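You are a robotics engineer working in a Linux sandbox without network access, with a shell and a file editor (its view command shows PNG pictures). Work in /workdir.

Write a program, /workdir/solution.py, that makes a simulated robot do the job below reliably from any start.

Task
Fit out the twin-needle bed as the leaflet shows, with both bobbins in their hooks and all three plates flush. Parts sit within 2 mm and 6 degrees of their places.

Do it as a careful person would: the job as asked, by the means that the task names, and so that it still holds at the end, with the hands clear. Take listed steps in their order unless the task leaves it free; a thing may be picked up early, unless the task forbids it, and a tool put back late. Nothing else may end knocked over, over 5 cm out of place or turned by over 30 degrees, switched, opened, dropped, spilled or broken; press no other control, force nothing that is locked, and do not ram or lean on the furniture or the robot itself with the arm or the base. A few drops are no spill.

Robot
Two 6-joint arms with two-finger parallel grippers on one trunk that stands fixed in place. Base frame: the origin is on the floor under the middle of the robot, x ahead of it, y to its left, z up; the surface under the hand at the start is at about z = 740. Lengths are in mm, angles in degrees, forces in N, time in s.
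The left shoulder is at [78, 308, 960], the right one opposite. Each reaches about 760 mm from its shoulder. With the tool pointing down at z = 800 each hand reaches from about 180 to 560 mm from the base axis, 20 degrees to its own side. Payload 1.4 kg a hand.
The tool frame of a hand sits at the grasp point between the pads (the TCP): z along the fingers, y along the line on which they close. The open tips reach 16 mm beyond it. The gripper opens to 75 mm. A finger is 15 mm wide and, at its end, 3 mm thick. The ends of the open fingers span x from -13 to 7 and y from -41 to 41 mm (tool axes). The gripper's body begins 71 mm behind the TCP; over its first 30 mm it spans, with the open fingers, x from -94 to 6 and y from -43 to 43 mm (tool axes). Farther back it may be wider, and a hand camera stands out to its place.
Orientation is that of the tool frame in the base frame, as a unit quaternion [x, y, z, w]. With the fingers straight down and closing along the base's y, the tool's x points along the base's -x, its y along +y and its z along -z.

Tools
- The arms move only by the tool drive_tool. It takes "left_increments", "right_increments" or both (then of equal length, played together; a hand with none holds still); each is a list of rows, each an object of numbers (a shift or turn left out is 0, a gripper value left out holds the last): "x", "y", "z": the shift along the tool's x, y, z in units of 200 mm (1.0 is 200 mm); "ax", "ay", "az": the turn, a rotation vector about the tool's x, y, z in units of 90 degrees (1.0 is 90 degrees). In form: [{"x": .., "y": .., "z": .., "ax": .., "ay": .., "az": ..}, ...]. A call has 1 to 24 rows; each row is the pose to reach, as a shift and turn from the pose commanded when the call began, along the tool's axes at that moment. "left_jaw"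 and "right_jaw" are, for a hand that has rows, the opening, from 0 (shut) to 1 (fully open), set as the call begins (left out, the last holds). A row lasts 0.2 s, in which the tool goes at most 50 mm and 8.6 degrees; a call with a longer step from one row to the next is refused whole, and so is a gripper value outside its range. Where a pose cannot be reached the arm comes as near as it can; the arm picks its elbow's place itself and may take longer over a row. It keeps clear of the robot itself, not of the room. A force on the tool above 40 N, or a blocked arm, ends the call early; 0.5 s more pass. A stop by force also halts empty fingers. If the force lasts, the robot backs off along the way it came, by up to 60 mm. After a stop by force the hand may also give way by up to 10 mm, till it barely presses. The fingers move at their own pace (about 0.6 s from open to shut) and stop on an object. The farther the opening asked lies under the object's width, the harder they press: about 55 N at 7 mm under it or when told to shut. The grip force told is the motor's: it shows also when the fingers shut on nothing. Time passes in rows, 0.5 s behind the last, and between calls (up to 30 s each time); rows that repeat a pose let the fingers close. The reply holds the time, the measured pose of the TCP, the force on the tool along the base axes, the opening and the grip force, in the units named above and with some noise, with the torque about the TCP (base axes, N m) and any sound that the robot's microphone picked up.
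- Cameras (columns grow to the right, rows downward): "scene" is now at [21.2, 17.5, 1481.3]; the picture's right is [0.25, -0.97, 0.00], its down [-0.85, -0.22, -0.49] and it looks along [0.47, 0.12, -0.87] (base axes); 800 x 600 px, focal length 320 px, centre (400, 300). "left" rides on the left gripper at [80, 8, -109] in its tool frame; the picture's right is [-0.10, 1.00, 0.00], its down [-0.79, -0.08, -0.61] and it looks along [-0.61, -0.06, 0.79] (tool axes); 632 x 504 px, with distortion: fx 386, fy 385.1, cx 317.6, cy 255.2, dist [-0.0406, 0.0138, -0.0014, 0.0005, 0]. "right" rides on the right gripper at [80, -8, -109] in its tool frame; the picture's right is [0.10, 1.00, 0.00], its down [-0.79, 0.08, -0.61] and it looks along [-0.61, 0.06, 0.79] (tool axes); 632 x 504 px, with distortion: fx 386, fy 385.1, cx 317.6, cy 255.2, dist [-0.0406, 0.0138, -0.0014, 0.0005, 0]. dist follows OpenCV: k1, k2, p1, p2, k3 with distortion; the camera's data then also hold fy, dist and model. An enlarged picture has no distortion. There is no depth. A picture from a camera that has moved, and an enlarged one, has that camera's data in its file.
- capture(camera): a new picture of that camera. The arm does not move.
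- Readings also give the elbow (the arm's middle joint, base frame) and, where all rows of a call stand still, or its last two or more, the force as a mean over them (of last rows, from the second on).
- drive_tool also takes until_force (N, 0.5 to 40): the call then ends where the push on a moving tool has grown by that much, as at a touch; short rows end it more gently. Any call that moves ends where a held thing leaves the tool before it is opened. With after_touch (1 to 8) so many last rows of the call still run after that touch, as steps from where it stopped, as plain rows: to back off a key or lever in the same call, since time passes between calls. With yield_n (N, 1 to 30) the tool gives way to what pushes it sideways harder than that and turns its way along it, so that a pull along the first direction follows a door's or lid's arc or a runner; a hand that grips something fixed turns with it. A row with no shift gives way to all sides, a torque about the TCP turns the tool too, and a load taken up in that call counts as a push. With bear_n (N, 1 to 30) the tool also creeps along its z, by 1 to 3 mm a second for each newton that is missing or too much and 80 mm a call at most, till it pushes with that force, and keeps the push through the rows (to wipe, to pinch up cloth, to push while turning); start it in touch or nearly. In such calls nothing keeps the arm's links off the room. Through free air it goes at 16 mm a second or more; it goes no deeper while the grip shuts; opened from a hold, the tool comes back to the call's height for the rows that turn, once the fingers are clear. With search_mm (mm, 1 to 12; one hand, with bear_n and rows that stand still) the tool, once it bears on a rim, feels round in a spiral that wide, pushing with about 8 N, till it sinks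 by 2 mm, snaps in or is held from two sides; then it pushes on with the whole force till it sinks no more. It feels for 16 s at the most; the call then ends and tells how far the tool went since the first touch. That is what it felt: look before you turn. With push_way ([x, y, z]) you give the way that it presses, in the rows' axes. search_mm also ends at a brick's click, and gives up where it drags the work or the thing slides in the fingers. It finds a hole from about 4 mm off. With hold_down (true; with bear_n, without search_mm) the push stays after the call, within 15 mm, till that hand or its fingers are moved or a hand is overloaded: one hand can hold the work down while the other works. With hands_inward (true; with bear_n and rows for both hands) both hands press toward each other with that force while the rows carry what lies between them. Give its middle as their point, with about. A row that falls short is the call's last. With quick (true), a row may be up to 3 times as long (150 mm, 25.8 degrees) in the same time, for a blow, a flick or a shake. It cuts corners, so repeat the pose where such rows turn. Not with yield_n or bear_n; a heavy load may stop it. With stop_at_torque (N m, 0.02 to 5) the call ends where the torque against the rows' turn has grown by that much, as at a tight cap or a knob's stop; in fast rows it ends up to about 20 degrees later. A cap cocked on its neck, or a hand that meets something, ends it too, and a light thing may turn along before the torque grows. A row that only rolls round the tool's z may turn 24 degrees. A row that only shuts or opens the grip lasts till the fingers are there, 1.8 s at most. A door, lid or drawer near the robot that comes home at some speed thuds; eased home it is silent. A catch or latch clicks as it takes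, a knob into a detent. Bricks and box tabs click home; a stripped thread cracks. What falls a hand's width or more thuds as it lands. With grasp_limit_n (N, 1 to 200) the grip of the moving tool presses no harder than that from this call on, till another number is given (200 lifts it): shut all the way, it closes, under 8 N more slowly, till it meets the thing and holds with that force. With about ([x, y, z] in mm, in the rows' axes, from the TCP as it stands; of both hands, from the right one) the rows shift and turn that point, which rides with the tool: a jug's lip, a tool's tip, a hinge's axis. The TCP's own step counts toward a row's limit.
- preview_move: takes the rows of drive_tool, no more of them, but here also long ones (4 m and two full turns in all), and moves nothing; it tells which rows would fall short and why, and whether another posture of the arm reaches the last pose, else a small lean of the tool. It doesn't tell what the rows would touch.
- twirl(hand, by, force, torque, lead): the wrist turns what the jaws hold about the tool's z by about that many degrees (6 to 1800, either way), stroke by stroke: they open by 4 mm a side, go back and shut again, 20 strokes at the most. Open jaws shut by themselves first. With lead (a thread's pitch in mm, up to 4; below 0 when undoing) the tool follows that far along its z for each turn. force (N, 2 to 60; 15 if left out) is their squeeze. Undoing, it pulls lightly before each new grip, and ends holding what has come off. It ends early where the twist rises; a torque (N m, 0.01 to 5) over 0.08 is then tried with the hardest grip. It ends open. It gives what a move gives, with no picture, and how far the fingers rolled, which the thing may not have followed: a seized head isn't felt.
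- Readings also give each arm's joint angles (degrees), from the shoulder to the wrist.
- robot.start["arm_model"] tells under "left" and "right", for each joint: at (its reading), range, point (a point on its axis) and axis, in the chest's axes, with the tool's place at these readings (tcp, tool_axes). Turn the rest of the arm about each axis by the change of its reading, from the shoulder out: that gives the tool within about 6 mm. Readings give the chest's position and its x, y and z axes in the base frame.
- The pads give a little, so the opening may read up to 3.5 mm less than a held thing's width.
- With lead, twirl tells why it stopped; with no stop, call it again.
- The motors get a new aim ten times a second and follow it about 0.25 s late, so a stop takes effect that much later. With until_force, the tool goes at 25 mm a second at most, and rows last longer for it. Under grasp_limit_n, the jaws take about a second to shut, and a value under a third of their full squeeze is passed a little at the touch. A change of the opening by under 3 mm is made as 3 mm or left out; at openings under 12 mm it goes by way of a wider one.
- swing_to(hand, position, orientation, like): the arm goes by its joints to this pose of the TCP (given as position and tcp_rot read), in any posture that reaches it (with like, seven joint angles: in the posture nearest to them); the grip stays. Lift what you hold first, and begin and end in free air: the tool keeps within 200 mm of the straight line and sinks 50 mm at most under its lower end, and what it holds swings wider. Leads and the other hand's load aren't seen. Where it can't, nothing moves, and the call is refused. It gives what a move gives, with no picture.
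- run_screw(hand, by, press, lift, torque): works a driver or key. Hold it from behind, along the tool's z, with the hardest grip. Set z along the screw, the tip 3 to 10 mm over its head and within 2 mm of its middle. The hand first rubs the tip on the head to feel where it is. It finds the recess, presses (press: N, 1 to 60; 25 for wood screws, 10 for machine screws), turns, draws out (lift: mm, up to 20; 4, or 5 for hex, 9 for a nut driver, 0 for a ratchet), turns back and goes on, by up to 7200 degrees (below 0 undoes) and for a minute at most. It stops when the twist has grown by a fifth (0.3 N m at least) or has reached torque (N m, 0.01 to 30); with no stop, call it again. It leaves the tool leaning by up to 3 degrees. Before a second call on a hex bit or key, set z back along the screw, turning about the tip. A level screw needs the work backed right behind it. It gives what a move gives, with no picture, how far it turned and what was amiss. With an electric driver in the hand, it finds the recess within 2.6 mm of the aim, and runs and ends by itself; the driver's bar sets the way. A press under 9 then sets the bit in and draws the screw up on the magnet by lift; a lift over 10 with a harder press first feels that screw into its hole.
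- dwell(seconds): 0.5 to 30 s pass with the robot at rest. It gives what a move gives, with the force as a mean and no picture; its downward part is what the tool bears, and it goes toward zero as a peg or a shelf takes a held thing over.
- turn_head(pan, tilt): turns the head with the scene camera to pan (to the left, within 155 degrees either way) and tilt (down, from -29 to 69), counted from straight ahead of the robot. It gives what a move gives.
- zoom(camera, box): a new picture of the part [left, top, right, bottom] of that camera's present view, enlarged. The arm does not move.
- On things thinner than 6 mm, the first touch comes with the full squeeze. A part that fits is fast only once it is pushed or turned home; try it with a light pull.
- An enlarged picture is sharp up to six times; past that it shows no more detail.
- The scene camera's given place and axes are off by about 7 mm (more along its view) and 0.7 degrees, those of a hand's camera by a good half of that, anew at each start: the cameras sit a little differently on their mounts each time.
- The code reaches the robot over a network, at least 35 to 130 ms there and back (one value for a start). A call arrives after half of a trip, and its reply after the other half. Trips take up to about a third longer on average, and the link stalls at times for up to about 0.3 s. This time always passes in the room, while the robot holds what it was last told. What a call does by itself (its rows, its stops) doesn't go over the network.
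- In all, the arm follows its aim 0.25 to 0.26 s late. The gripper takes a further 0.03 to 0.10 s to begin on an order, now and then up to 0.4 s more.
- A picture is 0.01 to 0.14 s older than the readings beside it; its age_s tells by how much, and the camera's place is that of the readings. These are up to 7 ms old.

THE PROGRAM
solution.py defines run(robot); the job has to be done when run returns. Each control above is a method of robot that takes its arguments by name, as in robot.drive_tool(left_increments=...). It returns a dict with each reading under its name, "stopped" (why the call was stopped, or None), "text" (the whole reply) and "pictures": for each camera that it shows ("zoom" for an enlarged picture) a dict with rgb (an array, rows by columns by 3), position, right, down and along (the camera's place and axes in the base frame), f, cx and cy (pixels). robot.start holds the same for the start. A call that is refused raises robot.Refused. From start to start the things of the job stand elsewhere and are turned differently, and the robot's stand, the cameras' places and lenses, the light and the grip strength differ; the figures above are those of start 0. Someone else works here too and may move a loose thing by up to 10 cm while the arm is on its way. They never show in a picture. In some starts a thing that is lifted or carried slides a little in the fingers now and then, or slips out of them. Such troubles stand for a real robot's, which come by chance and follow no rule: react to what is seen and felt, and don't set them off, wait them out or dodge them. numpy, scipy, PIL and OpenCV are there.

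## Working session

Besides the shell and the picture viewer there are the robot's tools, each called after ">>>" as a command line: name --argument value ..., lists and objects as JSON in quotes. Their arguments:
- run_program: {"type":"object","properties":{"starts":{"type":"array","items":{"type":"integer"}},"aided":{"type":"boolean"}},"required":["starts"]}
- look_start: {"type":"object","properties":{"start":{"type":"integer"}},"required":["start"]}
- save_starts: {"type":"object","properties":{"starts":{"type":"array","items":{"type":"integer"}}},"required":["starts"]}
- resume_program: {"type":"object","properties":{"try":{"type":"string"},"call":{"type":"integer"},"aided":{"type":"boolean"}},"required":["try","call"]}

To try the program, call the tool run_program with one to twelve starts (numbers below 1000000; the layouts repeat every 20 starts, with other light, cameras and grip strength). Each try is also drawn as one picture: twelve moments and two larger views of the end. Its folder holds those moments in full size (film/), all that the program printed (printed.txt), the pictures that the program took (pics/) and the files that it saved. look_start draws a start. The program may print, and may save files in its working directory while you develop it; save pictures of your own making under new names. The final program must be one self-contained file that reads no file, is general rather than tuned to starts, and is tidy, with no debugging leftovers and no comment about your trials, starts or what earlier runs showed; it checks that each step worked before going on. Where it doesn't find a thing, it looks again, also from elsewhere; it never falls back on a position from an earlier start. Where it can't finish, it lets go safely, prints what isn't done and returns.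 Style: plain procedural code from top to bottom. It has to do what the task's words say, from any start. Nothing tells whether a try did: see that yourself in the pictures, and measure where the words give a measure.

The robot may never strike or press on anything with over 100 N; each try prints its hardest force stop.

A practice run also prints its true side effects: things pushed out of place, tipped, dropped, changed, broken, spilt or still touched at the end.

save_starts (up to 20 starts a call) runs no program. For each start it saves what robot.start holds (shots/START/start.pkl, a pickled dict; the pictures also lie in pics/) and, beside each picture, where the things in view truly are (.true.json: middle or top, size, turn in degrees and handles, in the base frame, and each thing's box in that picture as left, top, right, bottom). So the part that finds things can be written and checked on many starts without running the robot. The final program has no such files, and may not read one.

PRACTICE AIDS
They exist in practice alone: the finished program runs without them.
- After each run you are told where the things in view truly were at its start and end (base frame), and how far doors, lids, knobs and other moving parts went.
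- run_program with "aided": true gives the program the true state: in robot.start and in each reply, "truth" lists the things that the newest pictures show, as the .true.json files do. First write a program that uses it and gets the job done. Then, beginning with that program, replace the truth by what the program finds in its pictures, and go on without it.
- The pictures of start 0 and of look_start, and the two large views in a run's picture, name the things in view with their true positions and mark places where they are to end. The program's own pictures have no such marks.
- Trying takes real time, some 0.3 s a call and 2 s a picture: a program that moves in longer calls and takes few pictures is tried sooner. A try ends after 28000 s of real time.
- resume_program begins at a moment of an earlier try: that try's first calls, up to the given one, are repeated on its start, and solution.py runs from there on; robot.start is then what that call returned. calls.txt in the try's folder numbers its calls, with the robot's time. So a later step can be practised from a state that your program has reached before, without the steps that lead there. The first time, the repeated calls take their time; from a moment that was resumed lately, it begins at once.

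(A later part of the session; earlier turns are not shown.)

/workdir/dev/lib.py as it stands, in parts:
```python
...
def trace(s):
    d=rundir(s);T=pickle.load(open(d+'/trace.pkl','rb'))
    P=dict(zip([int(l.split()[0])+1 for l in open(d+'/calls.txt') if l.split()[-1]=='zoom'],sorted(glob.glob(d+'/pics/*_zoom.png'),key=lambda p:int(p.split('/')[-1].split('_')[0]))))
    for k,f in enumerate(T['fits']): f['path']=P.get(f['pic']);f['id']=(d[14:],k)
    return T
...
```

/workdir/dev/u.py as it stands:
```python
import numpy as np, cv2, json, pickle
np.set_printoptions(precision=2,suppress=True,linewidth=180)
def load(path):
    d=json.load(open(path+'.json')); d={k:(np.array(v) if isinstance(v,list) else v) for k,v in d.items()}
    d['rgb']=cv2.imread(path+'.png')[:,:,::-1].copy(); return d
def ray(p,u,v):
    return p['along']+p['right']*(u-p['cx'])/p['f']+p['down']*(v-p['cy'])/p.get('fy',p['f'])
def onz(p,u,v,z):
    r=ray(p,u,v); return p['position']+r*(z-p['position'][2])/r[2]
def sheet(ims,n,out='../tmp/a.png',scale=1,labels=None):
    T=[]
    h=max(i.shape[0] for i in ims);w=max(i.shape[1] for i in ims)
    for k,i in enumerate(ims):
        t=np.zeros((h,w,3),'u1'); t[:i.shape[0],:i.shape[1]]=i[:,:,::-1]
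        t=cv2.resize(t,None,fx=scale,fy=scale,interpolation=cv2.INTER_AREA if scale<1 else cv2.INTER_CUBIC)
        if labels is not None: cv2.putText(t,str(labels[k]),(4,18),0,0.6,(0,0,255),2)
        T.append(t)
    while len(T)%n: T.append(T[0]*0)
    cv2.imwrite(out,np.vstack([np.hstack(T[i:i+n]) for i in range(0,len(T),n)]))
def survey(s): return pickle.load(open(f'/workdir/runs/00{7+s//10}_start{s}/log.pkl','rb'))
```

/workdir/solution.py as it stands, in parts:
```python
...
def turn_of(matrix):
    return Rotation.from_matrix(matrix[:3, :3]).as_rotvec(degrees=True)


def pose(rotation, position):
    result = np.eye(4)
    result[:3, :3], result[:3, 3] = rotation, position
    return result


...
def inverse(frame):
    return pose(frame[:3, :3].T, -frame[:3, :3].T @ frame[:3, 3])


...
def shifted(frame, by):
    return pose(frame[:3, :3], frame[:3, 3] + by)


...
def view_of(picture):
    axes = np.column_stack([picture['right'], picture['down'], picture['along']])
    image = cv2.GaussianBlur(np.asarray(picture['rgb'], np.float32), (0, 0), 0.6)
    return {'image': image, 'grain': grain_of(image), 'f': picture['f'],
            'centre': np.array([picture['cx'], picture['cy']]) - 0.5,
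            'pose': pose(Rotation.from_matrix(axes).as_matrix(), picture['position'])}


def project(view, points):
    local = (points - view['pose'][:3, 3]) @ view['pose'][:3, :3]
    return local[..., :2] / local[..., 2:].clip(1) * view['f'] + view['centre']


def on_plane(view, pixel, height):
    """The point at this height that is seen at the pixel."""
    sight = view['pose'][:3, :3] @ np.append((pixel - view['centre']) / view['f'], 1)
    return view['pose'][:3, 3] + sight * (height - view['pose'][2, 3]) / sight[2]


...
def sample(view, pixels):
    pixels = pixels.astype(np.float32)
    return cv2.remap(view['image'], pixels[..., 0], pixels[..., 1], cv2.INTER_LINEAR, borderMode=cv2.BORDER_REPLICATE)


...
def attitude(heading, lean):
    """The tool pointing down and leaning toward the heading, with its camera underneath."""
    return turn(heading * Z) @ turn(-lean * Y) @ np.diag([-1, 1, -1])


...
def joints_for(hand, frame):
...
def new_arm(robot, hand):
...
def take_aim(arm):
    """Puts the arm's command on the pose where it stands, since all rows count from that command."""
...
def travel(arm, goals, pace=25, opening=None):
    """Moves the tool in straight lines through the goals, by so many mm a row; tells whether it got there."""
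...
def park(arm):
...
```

View /workdir/tmp/a.png

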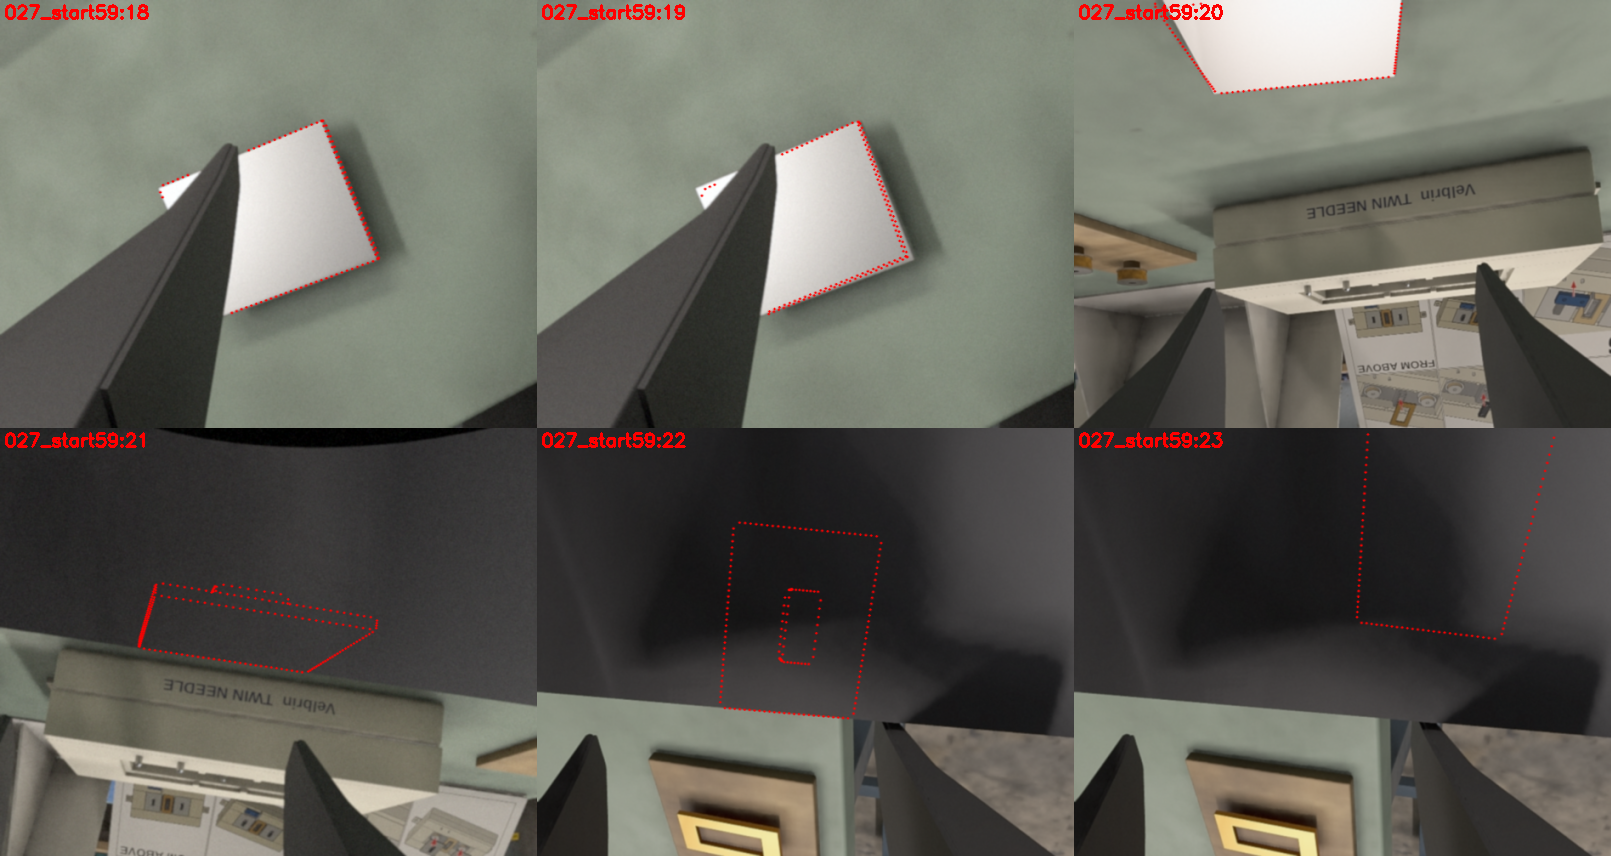

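```bash
cd /workdir/dev && cat > t39.py <<'EOF'
from lib import *
from u import load
F=trace('027_start59')['fits']
for k,pts in ((21,[(0,628-428),(536,699-428)]),(22,[(0,690-428),(536,733-428)])):
    v=F[k]['view'];print(v['pose'][:3,3])
    for z in (740,760,780,800,820,840): print(z,[on_plane(v,np.array(p)/.85,z).round() for p in pts])
import json
for s in (0,2,12,19):
    p=load(f'../shots/{s}/pics/000_scene');v=view_of(p);xs=np.arange(100,260);c=sample(v,project(v,np.array([[x,0,740.] for x in xs]))[None])[0][:,1];print(s,v['pose'][:3,3],xs[np.diff(c).argmax()])
EOF
python t39.py; cd ..; cat src/[a-y]_*.py > solution.py; cat >> solution.py <<'EOF'
def run(robot):
    arm = new_arm(robot, 'left'); other = new_arm(robot, 'right')
    for a in (arm, other): take_aim(a); park(a)
    travel(arm, [pose(attitude(-10, 14), [340, 100, 900])]); take_aim(arm)
    def ok(frame, say=False):
        step = inverse(arm['aim']) @ frame
        r = robot.preview_move(left_increments=[dict(zip(('x', 'y', 'z', 'ax', 'ay', 'az'), np.append(step[:3, 3] / 200, turn_of(step) / 90).tolist()))])
        if say: print(r['text'][:400], list(r))
        return 'short' not in r['text'] or 'No row' in r['text'] or 'no row' in r['text']
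    ok(pose(attitude(-10, 42), [400, 0, 766]), True); ok(pose(attitude(-10, 42), [268, 0, 766]), True)
    for heading, lean, y, z in ((0, 42, 0, 760), (0, 42, 0, 800), (0, 26, 0, 760), (0, 14, 0, 760), (0, -30, 0, 760), (-60, 14, 0, 760), (-60, 38, 0, 760), (-90, 20, 100, 760), (-130, 14, 0, 760), (0, 14, 300, 760), (90, 14, 340, 765), (-90, 14, 300, 765)):
        lo, hi = 180, 380
        for _ in range(6):
            m = (lo + hi) / 2
            if ok(pose(attitude(heading, lean), [m, y, z])): hi = m
            else: lo = m
        f = pose(attitude(heading, lean), [hi, y, z])
        print(heading, lean, y, z, 'x', round(hi), 'camera', (f @ arm['mount'])[:3, 3].round(), joints_for('left', f).round())
    travel(arm, [pose(attitude(-10, 42), [268, 0, 850])]); take_aim(arm)
    step = inverse(arm['aim']) @ shifted(arm['aim'], -45 * Z)
    r = robot.drive_tool(left_increments=[dict(zip('xyz', (k * step[:3, 3] / 800).tolist())) for k in (1, 2, 3, 4, 4, 4)])
    print(r['text'][:500], r['stopped'], list(r))
EOF
```

```text
[130.12 -31.1  874.19]
740 [array([ 454., -156.,  740.]), array([452., 171., 740.])]
760 [array([ 406., -137.,  760.]), array([404., 141., 760.])]
780 [array([ 358., -119.,  780.]), array([356., 111., 780.])]
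800 [array([ 309., -100.,  800.]), array([308.,  81., 800.])]
820 [array([261., -82., 820.]), array([260.,  51., 820.])]
840 [array([213., -63., 840.]), array([212.,  20., 840.])]
[ 85.21 419.4  958.47]
740 [array([232., 182., 740.]), array([233., 470., 740.])]
760 [array([218., 204., 760.]), array([219., 465., 760.])]
780 [array([205., 226., 780.]), array([206., 461., 780.])]
800 [array([191., 247., 800.]), array([192., 456., 800.])]
820 [array([178., 269., 820.]), array([179., 452., 820.])]
840 [array([165., 291., 840.]), array([165., 447., 840.])]
0 [  21.2   17.5 1481.3] 189
2 [  27.1    6.  1484.4] 246
12 [  27.1   15.8 1486.7] 241
19 [  24.6   -5.7 1482.6] 198
```

>>> run_program --starts '[59]'

```text
start 59: the program ran to its end; ended at 22 s after 85 calls; force stops 0; side effects: none; picture: runs/028_start59/film.png
truly, at the start (base frame, mm): topstitch bobbin middle [485.0, -241.0, 762.0], turned -82.0 degrees; hook cover middle [426.0, 276.0, 765.0], turned -1.0 degrees; topstitch bobbin middle [545.0, -233.0, 762.0], turned -82.0 degrees; hook cover middle [525.0, 274.0, 765.0], turned -1.0 degrees; twin feed dog middle [426.0, -249.0, 762.0], turned 8.0 degrees; brass throat plate middle [336.0, 278.0, 759.0], turned -1.0 degrees; edge guide middle [361.0, -257.0, 758.0], turned -82.0 degrees; plate board middle [435.0, 276.0, 748.0], turned -91.0 degrees; bobbin board middle [451.0, -245.0, 750.0], turned -82.0 degrees
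truly, at the end (base frame, mm): topstitch bobbin middle [485.0, -241.0, 762.0], turned -82.0 degrees; hook cover middle [426.0, 276.0, 765.0], turned -1.0 degrees; topstitch bobbin middle [545.0, -233.0, 762.0], turned -82.0 degrees; hook cover middle [525.0, 274.0, 765.0], turned -1.0 degrees; twin feed dog middle [426.0, -249.0, 762.0], turned 8.0 degrees; brass throat plate middle [336.0, 278.0, 759.0], turned -1.0 degrees; edge guide middle [361.0, -257.0, 758.0], turned -82.0 degrees; plate board middle [435.0, 276.0, 748.0], turned -91.0 degrees; bobbin board middle [451.0, -245.0, 750.0], turned -82.0 degrees; tension disc middle [550.0, -615.0, 759.0], turned -90.0 degrees; tension disc middle [610.0, -615.0, 759.0], turned -90.0 degrees; disc board middle [610.0, -675.0, 750.0], turned -90.0 degrees
every row is in reach ['stopped', 'text', 'every row is in reach', 'pictures']
left hand would fall short: row 1 (row 1: the arm would meet the robot's body; short by 70.0 mm and 9.0 degrees; no clear posture reaches the last pose from here; it does with the tool turned by [6.0, -12.0, 7.0] degrees about the base axes) ['stopped', 'text', 'left hand would fall short', 'pictures']
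0 42 0 760 x 321 camera [188.   8. 787.] [-59.  34. 109.  13.  35. -51.]
0 42 0 800 x 324 camera [191.   8. 827.] [-58.  27. 107.  21.  35. -50.]
0 26 0 760 x 311 camera [191.   8. 823.] [-54.  35. 100.  29.  21. -51.]
0 14 0 760 x 292 camera [188.   8. 846.] [-52.  37.  94.  40.  11. -51.]
0 -30 0 760 x 183 camera [168.   8. 895.] [-51.  52.  81.  67. -23. -47.]
-60 14 0 760 x 230 camera [184.  94. 846.] [-60.  31. 106.  30.   0.  -0.]
-60 38 0 760 x 242 camera [184. 117. 796.] [-58.  24. 130. -11.  -1.   1.]
-90 20 100 760 x 227 camera [234. 213. 835.] [-48.  16. 131.  18. -13.  40.]
-130 14 0 760 x 261 camera [334.  75. 846.] [-57.  35.  98.  43. -13.  73.]
0 14 300 760 x 292 camera [188. 308. 846.] [  0.  14. 134.  18.   0.   0.]
90 14 340 765 x 227 camera [219. 236. 851.] [ 14.   3. 145.  29.  14. -75.]
-90 14 300 765 x 227 camera [234. 404. 851.] [ -1.   2. 145.  32. -14.  89.]
time: 21.9
left_position: [271.4, 10.7, 846.7]
left_tcp_rot: [0.078, 0.932, -0.037, 0.353]
left_force: [0.1, -0.2, 2.2]
left_moment: [0.07, -0.02, 0.04]
left_width: 74.9
left_gripper_force: 0.1
left_joint angles: [63.7, 11.0, 0.0, 130.3, 10.5, 121.9, 45.9]
left_elbow: [91.0, 237.1, 1219.0]
left hand out of reach, approached as far as the arm can: row 2 (row 2: the arm would meet the robot's body; short by 14.0 mm and 0.0 degrees)
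right_position: [310.7, -429.2, 965.0]
right_tcp_rot: [0.171, 0.97 None ['stopped', 'text', 'time', 'left_position', 'left_tcp_rot', 'left_force', 'left_moment', 'left_width', 'left_gripper_force', 'left_joint angles', 'left_elbow', 'left hand out of reach, approached as far as the arm can', 'right_position', 'right_tcp_rot', 'right_force', 'right_moment', 'right_width', 'right_gripper_force', 'right_joint angles', 'right_elbow', "left joints allow a turn about the tool's z of", 'chest position', 'chest axes', 'head pan, tilt', 'pictures']
```

```bash
cd /workdir && ls && ls src dev tmp | head -120 && wc -l src/*.py && cat build.sh
```

```text
build.sh
dev
pics
runs
shots
solution.py
src
start0
tmp
tr.sh
tt.sh
dev:
base0.py
bed.pkl
bedgeo.py
beds.pkl
bob.py
ed.py
fin.py
fin2.py
fin3.py
fin4.py
geo.py
geo2.py
lib.py
mk.py
off.py
ortho.py
sh2.py
show.py
sm.py
t1.py
t10.py
t11.py
t12.py
t2.py
t20.py
t21.py
t22.py
t23.py
t24.py
t25.py
t26.py
t27.py
t28.py
t3.py
t30.py
t31.py
t32.py
t33.py
t34.py
t35.py
t36.py
t37.py
t38.py
t39.py
t4.py
t40.py
t41.py
t5.py
t6.py
t7.py
t8.py
t9.py
tail.py
u.py

src:
a_geom.py
b_models.py
c_vision.py
d_arm.py
e_task.py

tmp:
a.png
b.png
b1.pkl
b2.pkl
final_v4.py
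h.txt
o1
o2
src_v1
src_v2
src_v3
src_v4
t31.txt
  138 src/a_geom.py
  125 src/b_models.py
  175 src/c_vision.py
  241 src/d_arm.py
  659 src/e_task.py
 1338 total
cd /workdir; cat src/[a-y]_*.py > solution.py; [ "$1" = final ] || cat dev/tail.py >> solution.py; [ -n "$2" ] && echo "$2" >> solution.py; python -c "import solution"; rm -rf __pycache__
```

```bash
cd /workdir && cat src/a_geom.py src/d_arm.py
```

```text
"""Fits out the twin-needle bed: two bobbins, feed dog, throat plate, two covers, edge guide.

The head camera finds the bed and the parts.  The arms' readings are too coarse for the fits, so
each grasp and each seating is steered by the hand's own camera, in whose pictures edge models of
the fingers, the part and the bed are fitted.  Lengths are in mm and angles in degrees; a pose is
a 4 x 4 matrix.
"""
import cv2
import numpy as np
from scipy.ndimage import gaussian_filter1d
from scipy.spatial.transform import Rotation

X, Y, Z = np.eye(3)
TABLE, BED_TOP = 740.0, 800.0
TOOTH = 2.89  # pitch of the feed dog's teeth
GRAIN = 1.5  # steepest slope in a picture (levels per pixel) that is ever taken for noise
NEAR = 2.5  # pixels per mm from which fine edges show


# ---------------------------------------------------------------- poses

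def turn(rotvec):
    return cv2.Rodrigues(np.radians(np.asarray(rotvec, float)))[0]


def turn_of(matrix):
    return Rotation.from_matrix(matrix[:3, :3]).as_rotvec(degrees=True)


def pose(rotation, position):
    result = np.eye(4)
    result[:3, :3], result[:3, 3] = rotation, position
    return result


def level(position, yaw=0.0):
    return pose(turn(yaw * Z), position)


def inverse(frame):
    return pose(frame[:3, :3].T, -frame[:3, :3].T @ frame[:3, 3])


def apply(frame, points):
    return np.asarray(points, float) @ frame[:3, :3].T + frame[:3, 3]


def shifted(frame, by):
    return pose(frame[:3, :3], frame[:3, 3] + by)


def yaw_of(frame):
    return np.degrees(np.arctan2(frame[1, 0], frame[0, 0]))


def tilt_of(frame):
    return np.degrees(np.arccos(np.clip(frame[2, 2], -1, 1)))


def wrap(angle, period=360.0):
    return (angle + period / 2) % period - period / 2


def length(vectors):
    return np.linalg.norm(vectors, axis=-1)


def unit(vectors):
    return vectors / (length(vectors)[..., None] + 1e-12)


# ---------------------------------------------------------------- shapes
# An edge is a table of samples: point, normal of face one, normal of face two, rounding, look.
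# The look tells how face one compares with what lies beyond the edge; a fine edge is a lighter one
# that shows only from near.  A solid is a table of planes (normal, offset) that bound a convex body.

ANY, LIGHTER, DARKER, SEAM, FINE = 0, 1, -1, 2, 3


def straight(start, end, one, two, look=ANY, rounding=0.0, count=None):
    start, end = np.array(start, float), np.array(end, float)
    count = count or max(2, int(1.6 * length(end - start) ** 0.7))
    points = start + np.outer((np.arange(count) + 1) / (count + 1), end - start)
    return np.hstack([points - rounding * (one + two), np.tile([*one, *two, rounding, look], (count, 1))])


def circle(centre, radius, one=Z, look=ANY, hole=False, rounding=0.0, count=24):
    angles = np.arange(count) * 2 * np.pi / count
    out = np.stack([np.cos(angles), np.sin(angles), 0 * angles], 1)
    two = -out if hole else out
    return np.hstack([centre + radius * out - rounding * (one + two), np.tile(one, (count, 1)), two,
                      np.tile([rounding, look], (count, 1))])


def box_edges(low, high, rounding, count=None):
    corners, edges = np.array([low, high], float), []
    for along, first, second in ((0, 2, 1), (1, 2, 0), (2, 0, 1)):
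        for i in (0, 1):
            for j in (0, 1):
                ends = corners.copy()
                ends[:, first], ends[:, second] = corners[i, first], corners[j, second]
                one, two = (2 * i - 1) * np.eye(3)[first], (2 * j - 1) * np.eye(3)[second]
                edges.append(straight(*ends, one, two, ANY, rounding, count))
    return np.vstack(edges)


def box(corner, opposite):
    low, high = np.minimum(corner, opposite), np.maximum(corner, opposite)
    return np.vstack([np.column_stack([np.eye(3), high]), np.column_stack([-np.eye(3), -low])])


def cylinder(x, y, radius, bottom, top):
    out = circle(0, 1, count=20)[:, :3]
    return np.vstack([np.column_stack([out, 0.99 * radius + out @ [x, y, 0]]), [*Z, top], [*-Z, -bottom]])


def screened(points, eye, solids, margin):
    """Which points have one of the solids, grown by the margin, between them and the eye."""
    result = np.zeros(len(points), bool)
    for planes in solids:
        slope = (eye - points) @ planes[:, :3].T + 1e-9
        cross = (planes[:, 3] + margin - points @ planes[:, :3].T) / slope
        result |= np.where(slope < 0, cross, 0).max(1).clip(0) < np.where(slope > 0, cross, 1).min(1)
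    return result


def clearance(points, solids):
    """How far each point lies outside the nearest solid."""
    return np.min([(points @ planes[:, :3].T - planes[:, 3]).max(1) for planes in solids], 0)


def outline(edges, eye):
    """Where the rounded edges appear from the eye, and which of them face it."""
    one, two = edges[:, 3:6], edges[:, 6:9]
    sight = unit(eye - edges[:, :3])
    a, b = (one * sight).sum(1, keepdims=True), (two * sight).sum(1, keepdims=True)
    bulge = unit(np.where((a > 0) & (b > 0), one + two, abs(b) * one + abs(a) * two))
    return edges[:, :3] + edges[:, 9:10] * bulge, np.maximum(a, b)[:, 0] > 0.03


# ---------------------------------------------------------------- arms
# Friction holds each joint until its command lies a degree or two beyond it, so moves are worked
# out joint by joint with that much added, and at rest the command is put back on the joint.

SIDES = {'left': 1, 'right': -1}
UPPER_ARM, FOREARM, WRIST, HAND = 264.0, 252.2, 74.0, np.array([44, 0, 166.3])
CRANK = 13.76
LOWEST, HIGHEST = np.array([-100, -60, 8, -60, -87, -117]), np.array([100, 100, 150, 101, 87, 117])
FRICTION = np.array([0.52, 2.15, 1.05, 1.35, 1.08, 0.82])
RESTING = np.array([0, -0.27, -0.25, -0.05, 0, 0])
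PULSE_GAIN = np.array([0.65, 1.1, 1.0, 0.9, 0.7, 0.72])
PULSE_SCATTER = np.array([0.15, 0.1, 0.18, 0.13, 0.08, 0.1])
STIFFNESS = np.radians([80, 80, 80, 10, 10, 10])
BACKLASH = 0.19
FIRM_GRIP, LIGHT_GRIP = 40, 8


def attitude(heading, lean):
    """The tool pointing down and leaning toward the heading, with its camera underneath."""
    return turn(heading * Z) @ turn(-lean * Y) @ np.diag([-1, 1, -1])


def shoulder(hand):
    return np.array([60, 300 * SIDES[hand], 960.0])


def joints_for(hand, frame):
    along = frame[:3, 2]
    wrist = apply(frame, -HAND) - shoulder(hand)
    out = unit(wrist * [1, 1, 0])
    across = np.cross(Z, out)
    link = unit(along - across * (along @ across))
    far, high = (wrist - WRIST * link) @ out - 20, (wrist - WRIST * link)[2]
    stretch = (far ** 2 + high ** 2 - UPPER_ARM ** 2 - FOREARM ** 2) / (2 * UPPER_ARM * FOREARM)
    elbow = np.arccos(np.clip(stretch, -1, 1))
    lift = np.arctan2(far, high) - np.arctan2(FOREARM * np.sin(elbow), UPPER_ARM + FOREARM * np.cos(elbow))
    pitch = (np.arctan2(link @ out, link[2]) % (2 * np.pi)) - lift - elbow
    zero = np.cross(across, link)
    roll = np.arctan2(np.cross(zero, frame[:3, 0]) @ along, zero @ frame[:3, 0])
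    return np.degrees([np.arctan2(out[1], out[0]), lift, elbow, pitch, np.arcsin(along @ across), roll])


def tool_at(hand, joints):
    frame = level(shoulder(hand))
    links = 20 * X, UPPER_ARM * Z, FOREARM * Z, WRIST * Z, 0 * Z, HAND
    for angle, axis, link in zip(joints, (Z, Y, Y, Y, -X, Z), links):
        rotation = turn(angle * axis)
        frame = frame @ pose(rotation, rotation @ link)
    return frame


def difference(goal, frame):
    return np.concatenate([goal[:3, 3] - frame[:3, 3], turn_of(goal[:3, :3] @ frame[:3, :3].T)])


def between(start, goal, shift, swing):
    """Poses from start to goal, at most this far and this much turned from one another."""
    gap = difference(goal, start)
    count = int(max(length(gap[:3]) / shift, length(gap[3:]) / swing)) + 1
    return [pose(turn(share * gap[3:]) @ start[:3, :3], start[:3, 3] + share * gap[:3])
            for share in np.arange(1, count + 1) / count]


def new_arm(robot, hand):
    arm = {'robot': robot, 'hand': hand, 'friction': np.array([FRICTION, FRICTION]), 'parked': False,
           'joints': np.zeros(6), 'error': pose(turn(2.5 * Y), 0), 'lens': view_of(robot.start['pictures'][hand])}
    note(arm, robot.start)
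    arm['mount'] = inverse(arm['read']) @ arm['lens']['pose']
    arm['tool_in_camera'] = inverse(arm['backlash'] @ arm['lens']['pose']) @ arm['read']
    return arm


def bearing(hand, frame):
    out = frame[:3, 3] - shoulder(hand)
    return np.degrees(np.arctan2(out[1], out[0]))


def note(arm, reply):
    """Takes the readings; the arm follows its first motor only once the backlash is taken up."""
    hand, side = arm['hand'], SIDES[arm['hand']]
    angles = np.delete(reply[hand + '_joint angles'], 2)
    joints = angles * [0, 1, 1, 1, side, -side] + [0, 0, -CRANK, CRANK, -90 * side, 0]
    read = pose(Rotation.from_quat(reply[hand + '_tcp_rot']).as_matrix(), reply[hand + '_position'])
    motor = bearing(hand, read) - bearing(hand, tool_at(hand, joints))
    joints[0] = np.clip(arm['joints'][0], motor - BACKLASH, motor + BACKLASH)
    backlash = level(shoulder(hand), joints[0] - motor) @ level(-shoulder(hand))
    arm.update(joints=joints, width=reply[hand + '_width'], backlash=backlash, read=backlash @ read)


def error_at(arm, frame):
    """The turn and shift from the tool's read pose to its true one; the turn swings with the arm."""
    swing = turn(bearing(arm['hand'], frame) * Z)
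    return swing @ arm['error'][:3, :3] @ swing.T, arm['error'][:3, 3], swing


def tool(arm):
    rotation, shift, _ = error_at(arm, arm['read'])
    return pose(rotation @ arm['read'][:3, :3], arm['read'][:3, 3] + shift)


def as_read(arm, frame):
    rotation, shift, _ = error_at(arm, frame)
    return pose(rotation.T @ frame[:3, :3], frame[:3, 3] - shift)


def anchor(arm, seen, known):
    """Corrects the arm's readings so that a thing seen by its camera comes to lie where it is known to be."""
    true, swing = known @ inverse(seen) @ tool(arm), error_at(arm, arm['read'])[2]
    gap = difference(true, arm['read'])
    arm['error'] = pose(turn(swing.T @ gap[3:]), gap[:3])


def take_aim(arm):
    """Puts the arm's command on the pose where it stands, since all rows count from that command."""
    arm['aim'] = arm['read']
    orientation = Rotation.from_matrix(arm['aim'][:3, :3]).as_quat().tolist()
    try:
        note(arm, arm['robot'].swing_to(hand=arm['hand'], position=arm['aim'][:3, 3].tolist(), orientation=orientation))
    except arm['robot'].Refused:
        pass


def play(arm, commands, opening=None, **options):
    """Commands these joint angles row by row; tells whether all rows ran."""
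    hand, aims = arm['hand'], [arm['aim']]
    for joints in commands:
        aims += between(aims[-1], tool_at(hand, np.clip(joints + RESTING, LOWEST, HIGHEST)), 49, 8.4)
    if opening is not None:
        options[hand + '_jaw'] = float(min(1, opening / 75))
    for first in range(1, len(aims), 24):
        steps = [inverse(arm['aim']) @ aim for aim in aims[first:first + 24]]
        rows = [dict(zip(('x', 'y', 'z', 'ax', 'ay', 'az'), np.append(step[:3, 3] / 200, turn_of(step) / 90).tolist()))
                for step in steps]
        try:
            reply = arm['robot'].drive_tool(**{hand + '_increments': rows}, **options)
        except arm['robot'].Refused:
            return False
        note(arm, reply)
        arm['aim'] = aims[first + len(rows) - 1]
        if reply['stopped']:
            take_aim(arm)
            return False
    return True


def travel(arm, goals, pace=25, opening=None):
    """Moves the tool in straight lines through the goals, by so many mm a row; tells whether it got there."""
    hand, path = arm['hand'], [arm['read']]
    for goal in goals:
        start, end = path[-1], as_read(arm, goal)
        first, last = joints_for(hand, start), joints_for(hand, end)
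        if abs(last[5] - first[5]) > 90:
            halfway = pose(tool_at(hand, (first + last) / 2)[:3, :3], (start + end)[:3, 3] / 2)
            path += between(start, halfway, pace, pace / 4)
        path += between(path[-1], end, pace, pace / 4)
    joints = np.array([joints_for(hand, frame) for frame in path])
    commands = joints[1:] + 0.9 * FRICTION * np.clip(np.diff(joints, axis=0) / (0.002 * pace), -1, 1)
    arm['parked'] = False
    return (play(arm, [*commands, commands[-1], commands[-1], commands[-1], joints[-1]], opening)
            and length((arm['read'] - path[-1])[:3, 3]) < 25)


def set_jaws(arm, opening, **options):
    return play(arm, [arm['joints']] * 7, opening, **options)


def levers(arm, held):
    """How a frame that rides with the tool shifts and turns for one degree of each joint."""
    frames = [tool_at(arm['hand'], arm['joints'] + step) @ held for step in (np.zeros(6), *np.eye(6))]
    return np.column_stack([difference(frame, frames[0]) for frame in frames[1:]])


def pulse(arm, step):
    """Moves some joints by a little, and learns their friction from how far they went."""
    before, way = arm['joints'], ((step > 0).astype(int), np.arange(6))
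    push = before + np.sign(step) * arm['friction'][way] + step / PULSE_GAIN
    if not play(arm, [before, push, push, before + step]):
        return False
    short = np.sign(step) * (before + step - arm['joints'])
    arm['friction'][way] += 0.5 * np.clip(short, -0.4, 0.4) / (1 + 2 * step ** 2)
    arm['friction'] = np.clip(arm['friction'], 0.6 * FRICTION, 1.5 * FRICTION)
    return True


def weighting(arm, held, tolerance):
    """Turns a miss into tolerances; a miss in height is counted along the shoulder's arc."""
    arc, shear = levers(arm, held)[:3, 1], np.eye(6)
    shear[:2, 2] = -arc[:2] / arc[2]
    return shear / np.array(tolerance, float)[:, None]


def miss(arm, held, goal, tolerance):
    return abs(weighting(arm, held, tolerance) @ difference(goal, tool(arm) @ held)).max()


def settle(arm, held, goal, tolerance):
    """Brings a frame that rides with the tool to the goal, its turn first, stirring as few joints as will do."""
    for _ in range(8):
        weights, gap = weighting(arm, held, tolerance), difference(goal, tool(arm) @ held)
        if abs(weights @ gap).max() < 0.8:
            break
        if abs(weights @ gap)[3:5].max() > 1.1:
            weights[:3] /= 3.5
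        gap, slopes, choices = weights @ gap, weights @ levers(arm, held), []
        for code in range(64):
            used = slopes * (code >> np.arange(6) & 1)
            power = (used ** 2).sum(0)
            step = np.linalg.solve(used.T @ used + np.diag(0.002 * power + 1e-6), used.T @ gap)
            scatter = power @ (0.5 * PULSE_SCATTER ** 2 + 0.002 * step ** 2)
            choices.append((((gap - used @ step) ** 2).sum() + scatter + 0.15 * bool(code), code, step))
        step = min(choices)[2]
        if not step.any() or not pulse(arm, step / max(1, abs(step).max() / 2.5)):
            break


def sink(arm, held, depth):
    """Lowers the tool by the shoulder alone, so that friction keeps the other joints in line."""
    rate = -levers(arm, held)[2, 1]
    friction = np.sign(depth) * arm['friction'][int(depth > 0), 1]
    pushes = friction + np.linspace(0, depth / rate, int(abs(depth) / 1.5) + 2)
    return play(arm, [arm['joints'] + push * np.eye(6)[1] for push in (*pushes, pushes[-1], depth / rate)])


def wiggle(arm, held, force):
    """Bears on the held part with this force (N) and rocks the joints free of their friction."""
    push = np.degrees(levers(arm, held)[:3].T) @ force / 1000 / STIFFNESS
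    rocking = np.sign(np.sin(np.outer(np.arange(18) + 0.5, np.pi / np.array([3, 9, 3, 2, 3, 2.5]))))
    rocking[:, 1] = 1
    commands = [arm['joints'] + push * min(1, (k + 1) / 4) + FRICTION * way for k, way in enumerate(rocking)]
    return play(arm, commands) and play(arm, [arm['joints']])


def park(arm):
    if not arm['parked']:
        side, here = SIDES[arm['hand']], tool(arm)
        aside = pose(attitude(20 * side, 14), [310, 430 * side, 960])
        travel(arm, [shifted(here, max(0, BED_TOP + 80 - here[2, 3]) * Z), aside], 32)
        take_aim(arm)
        arm.update(parked=True, friction=(arm['friction'] + FRICTION) / 2)
```

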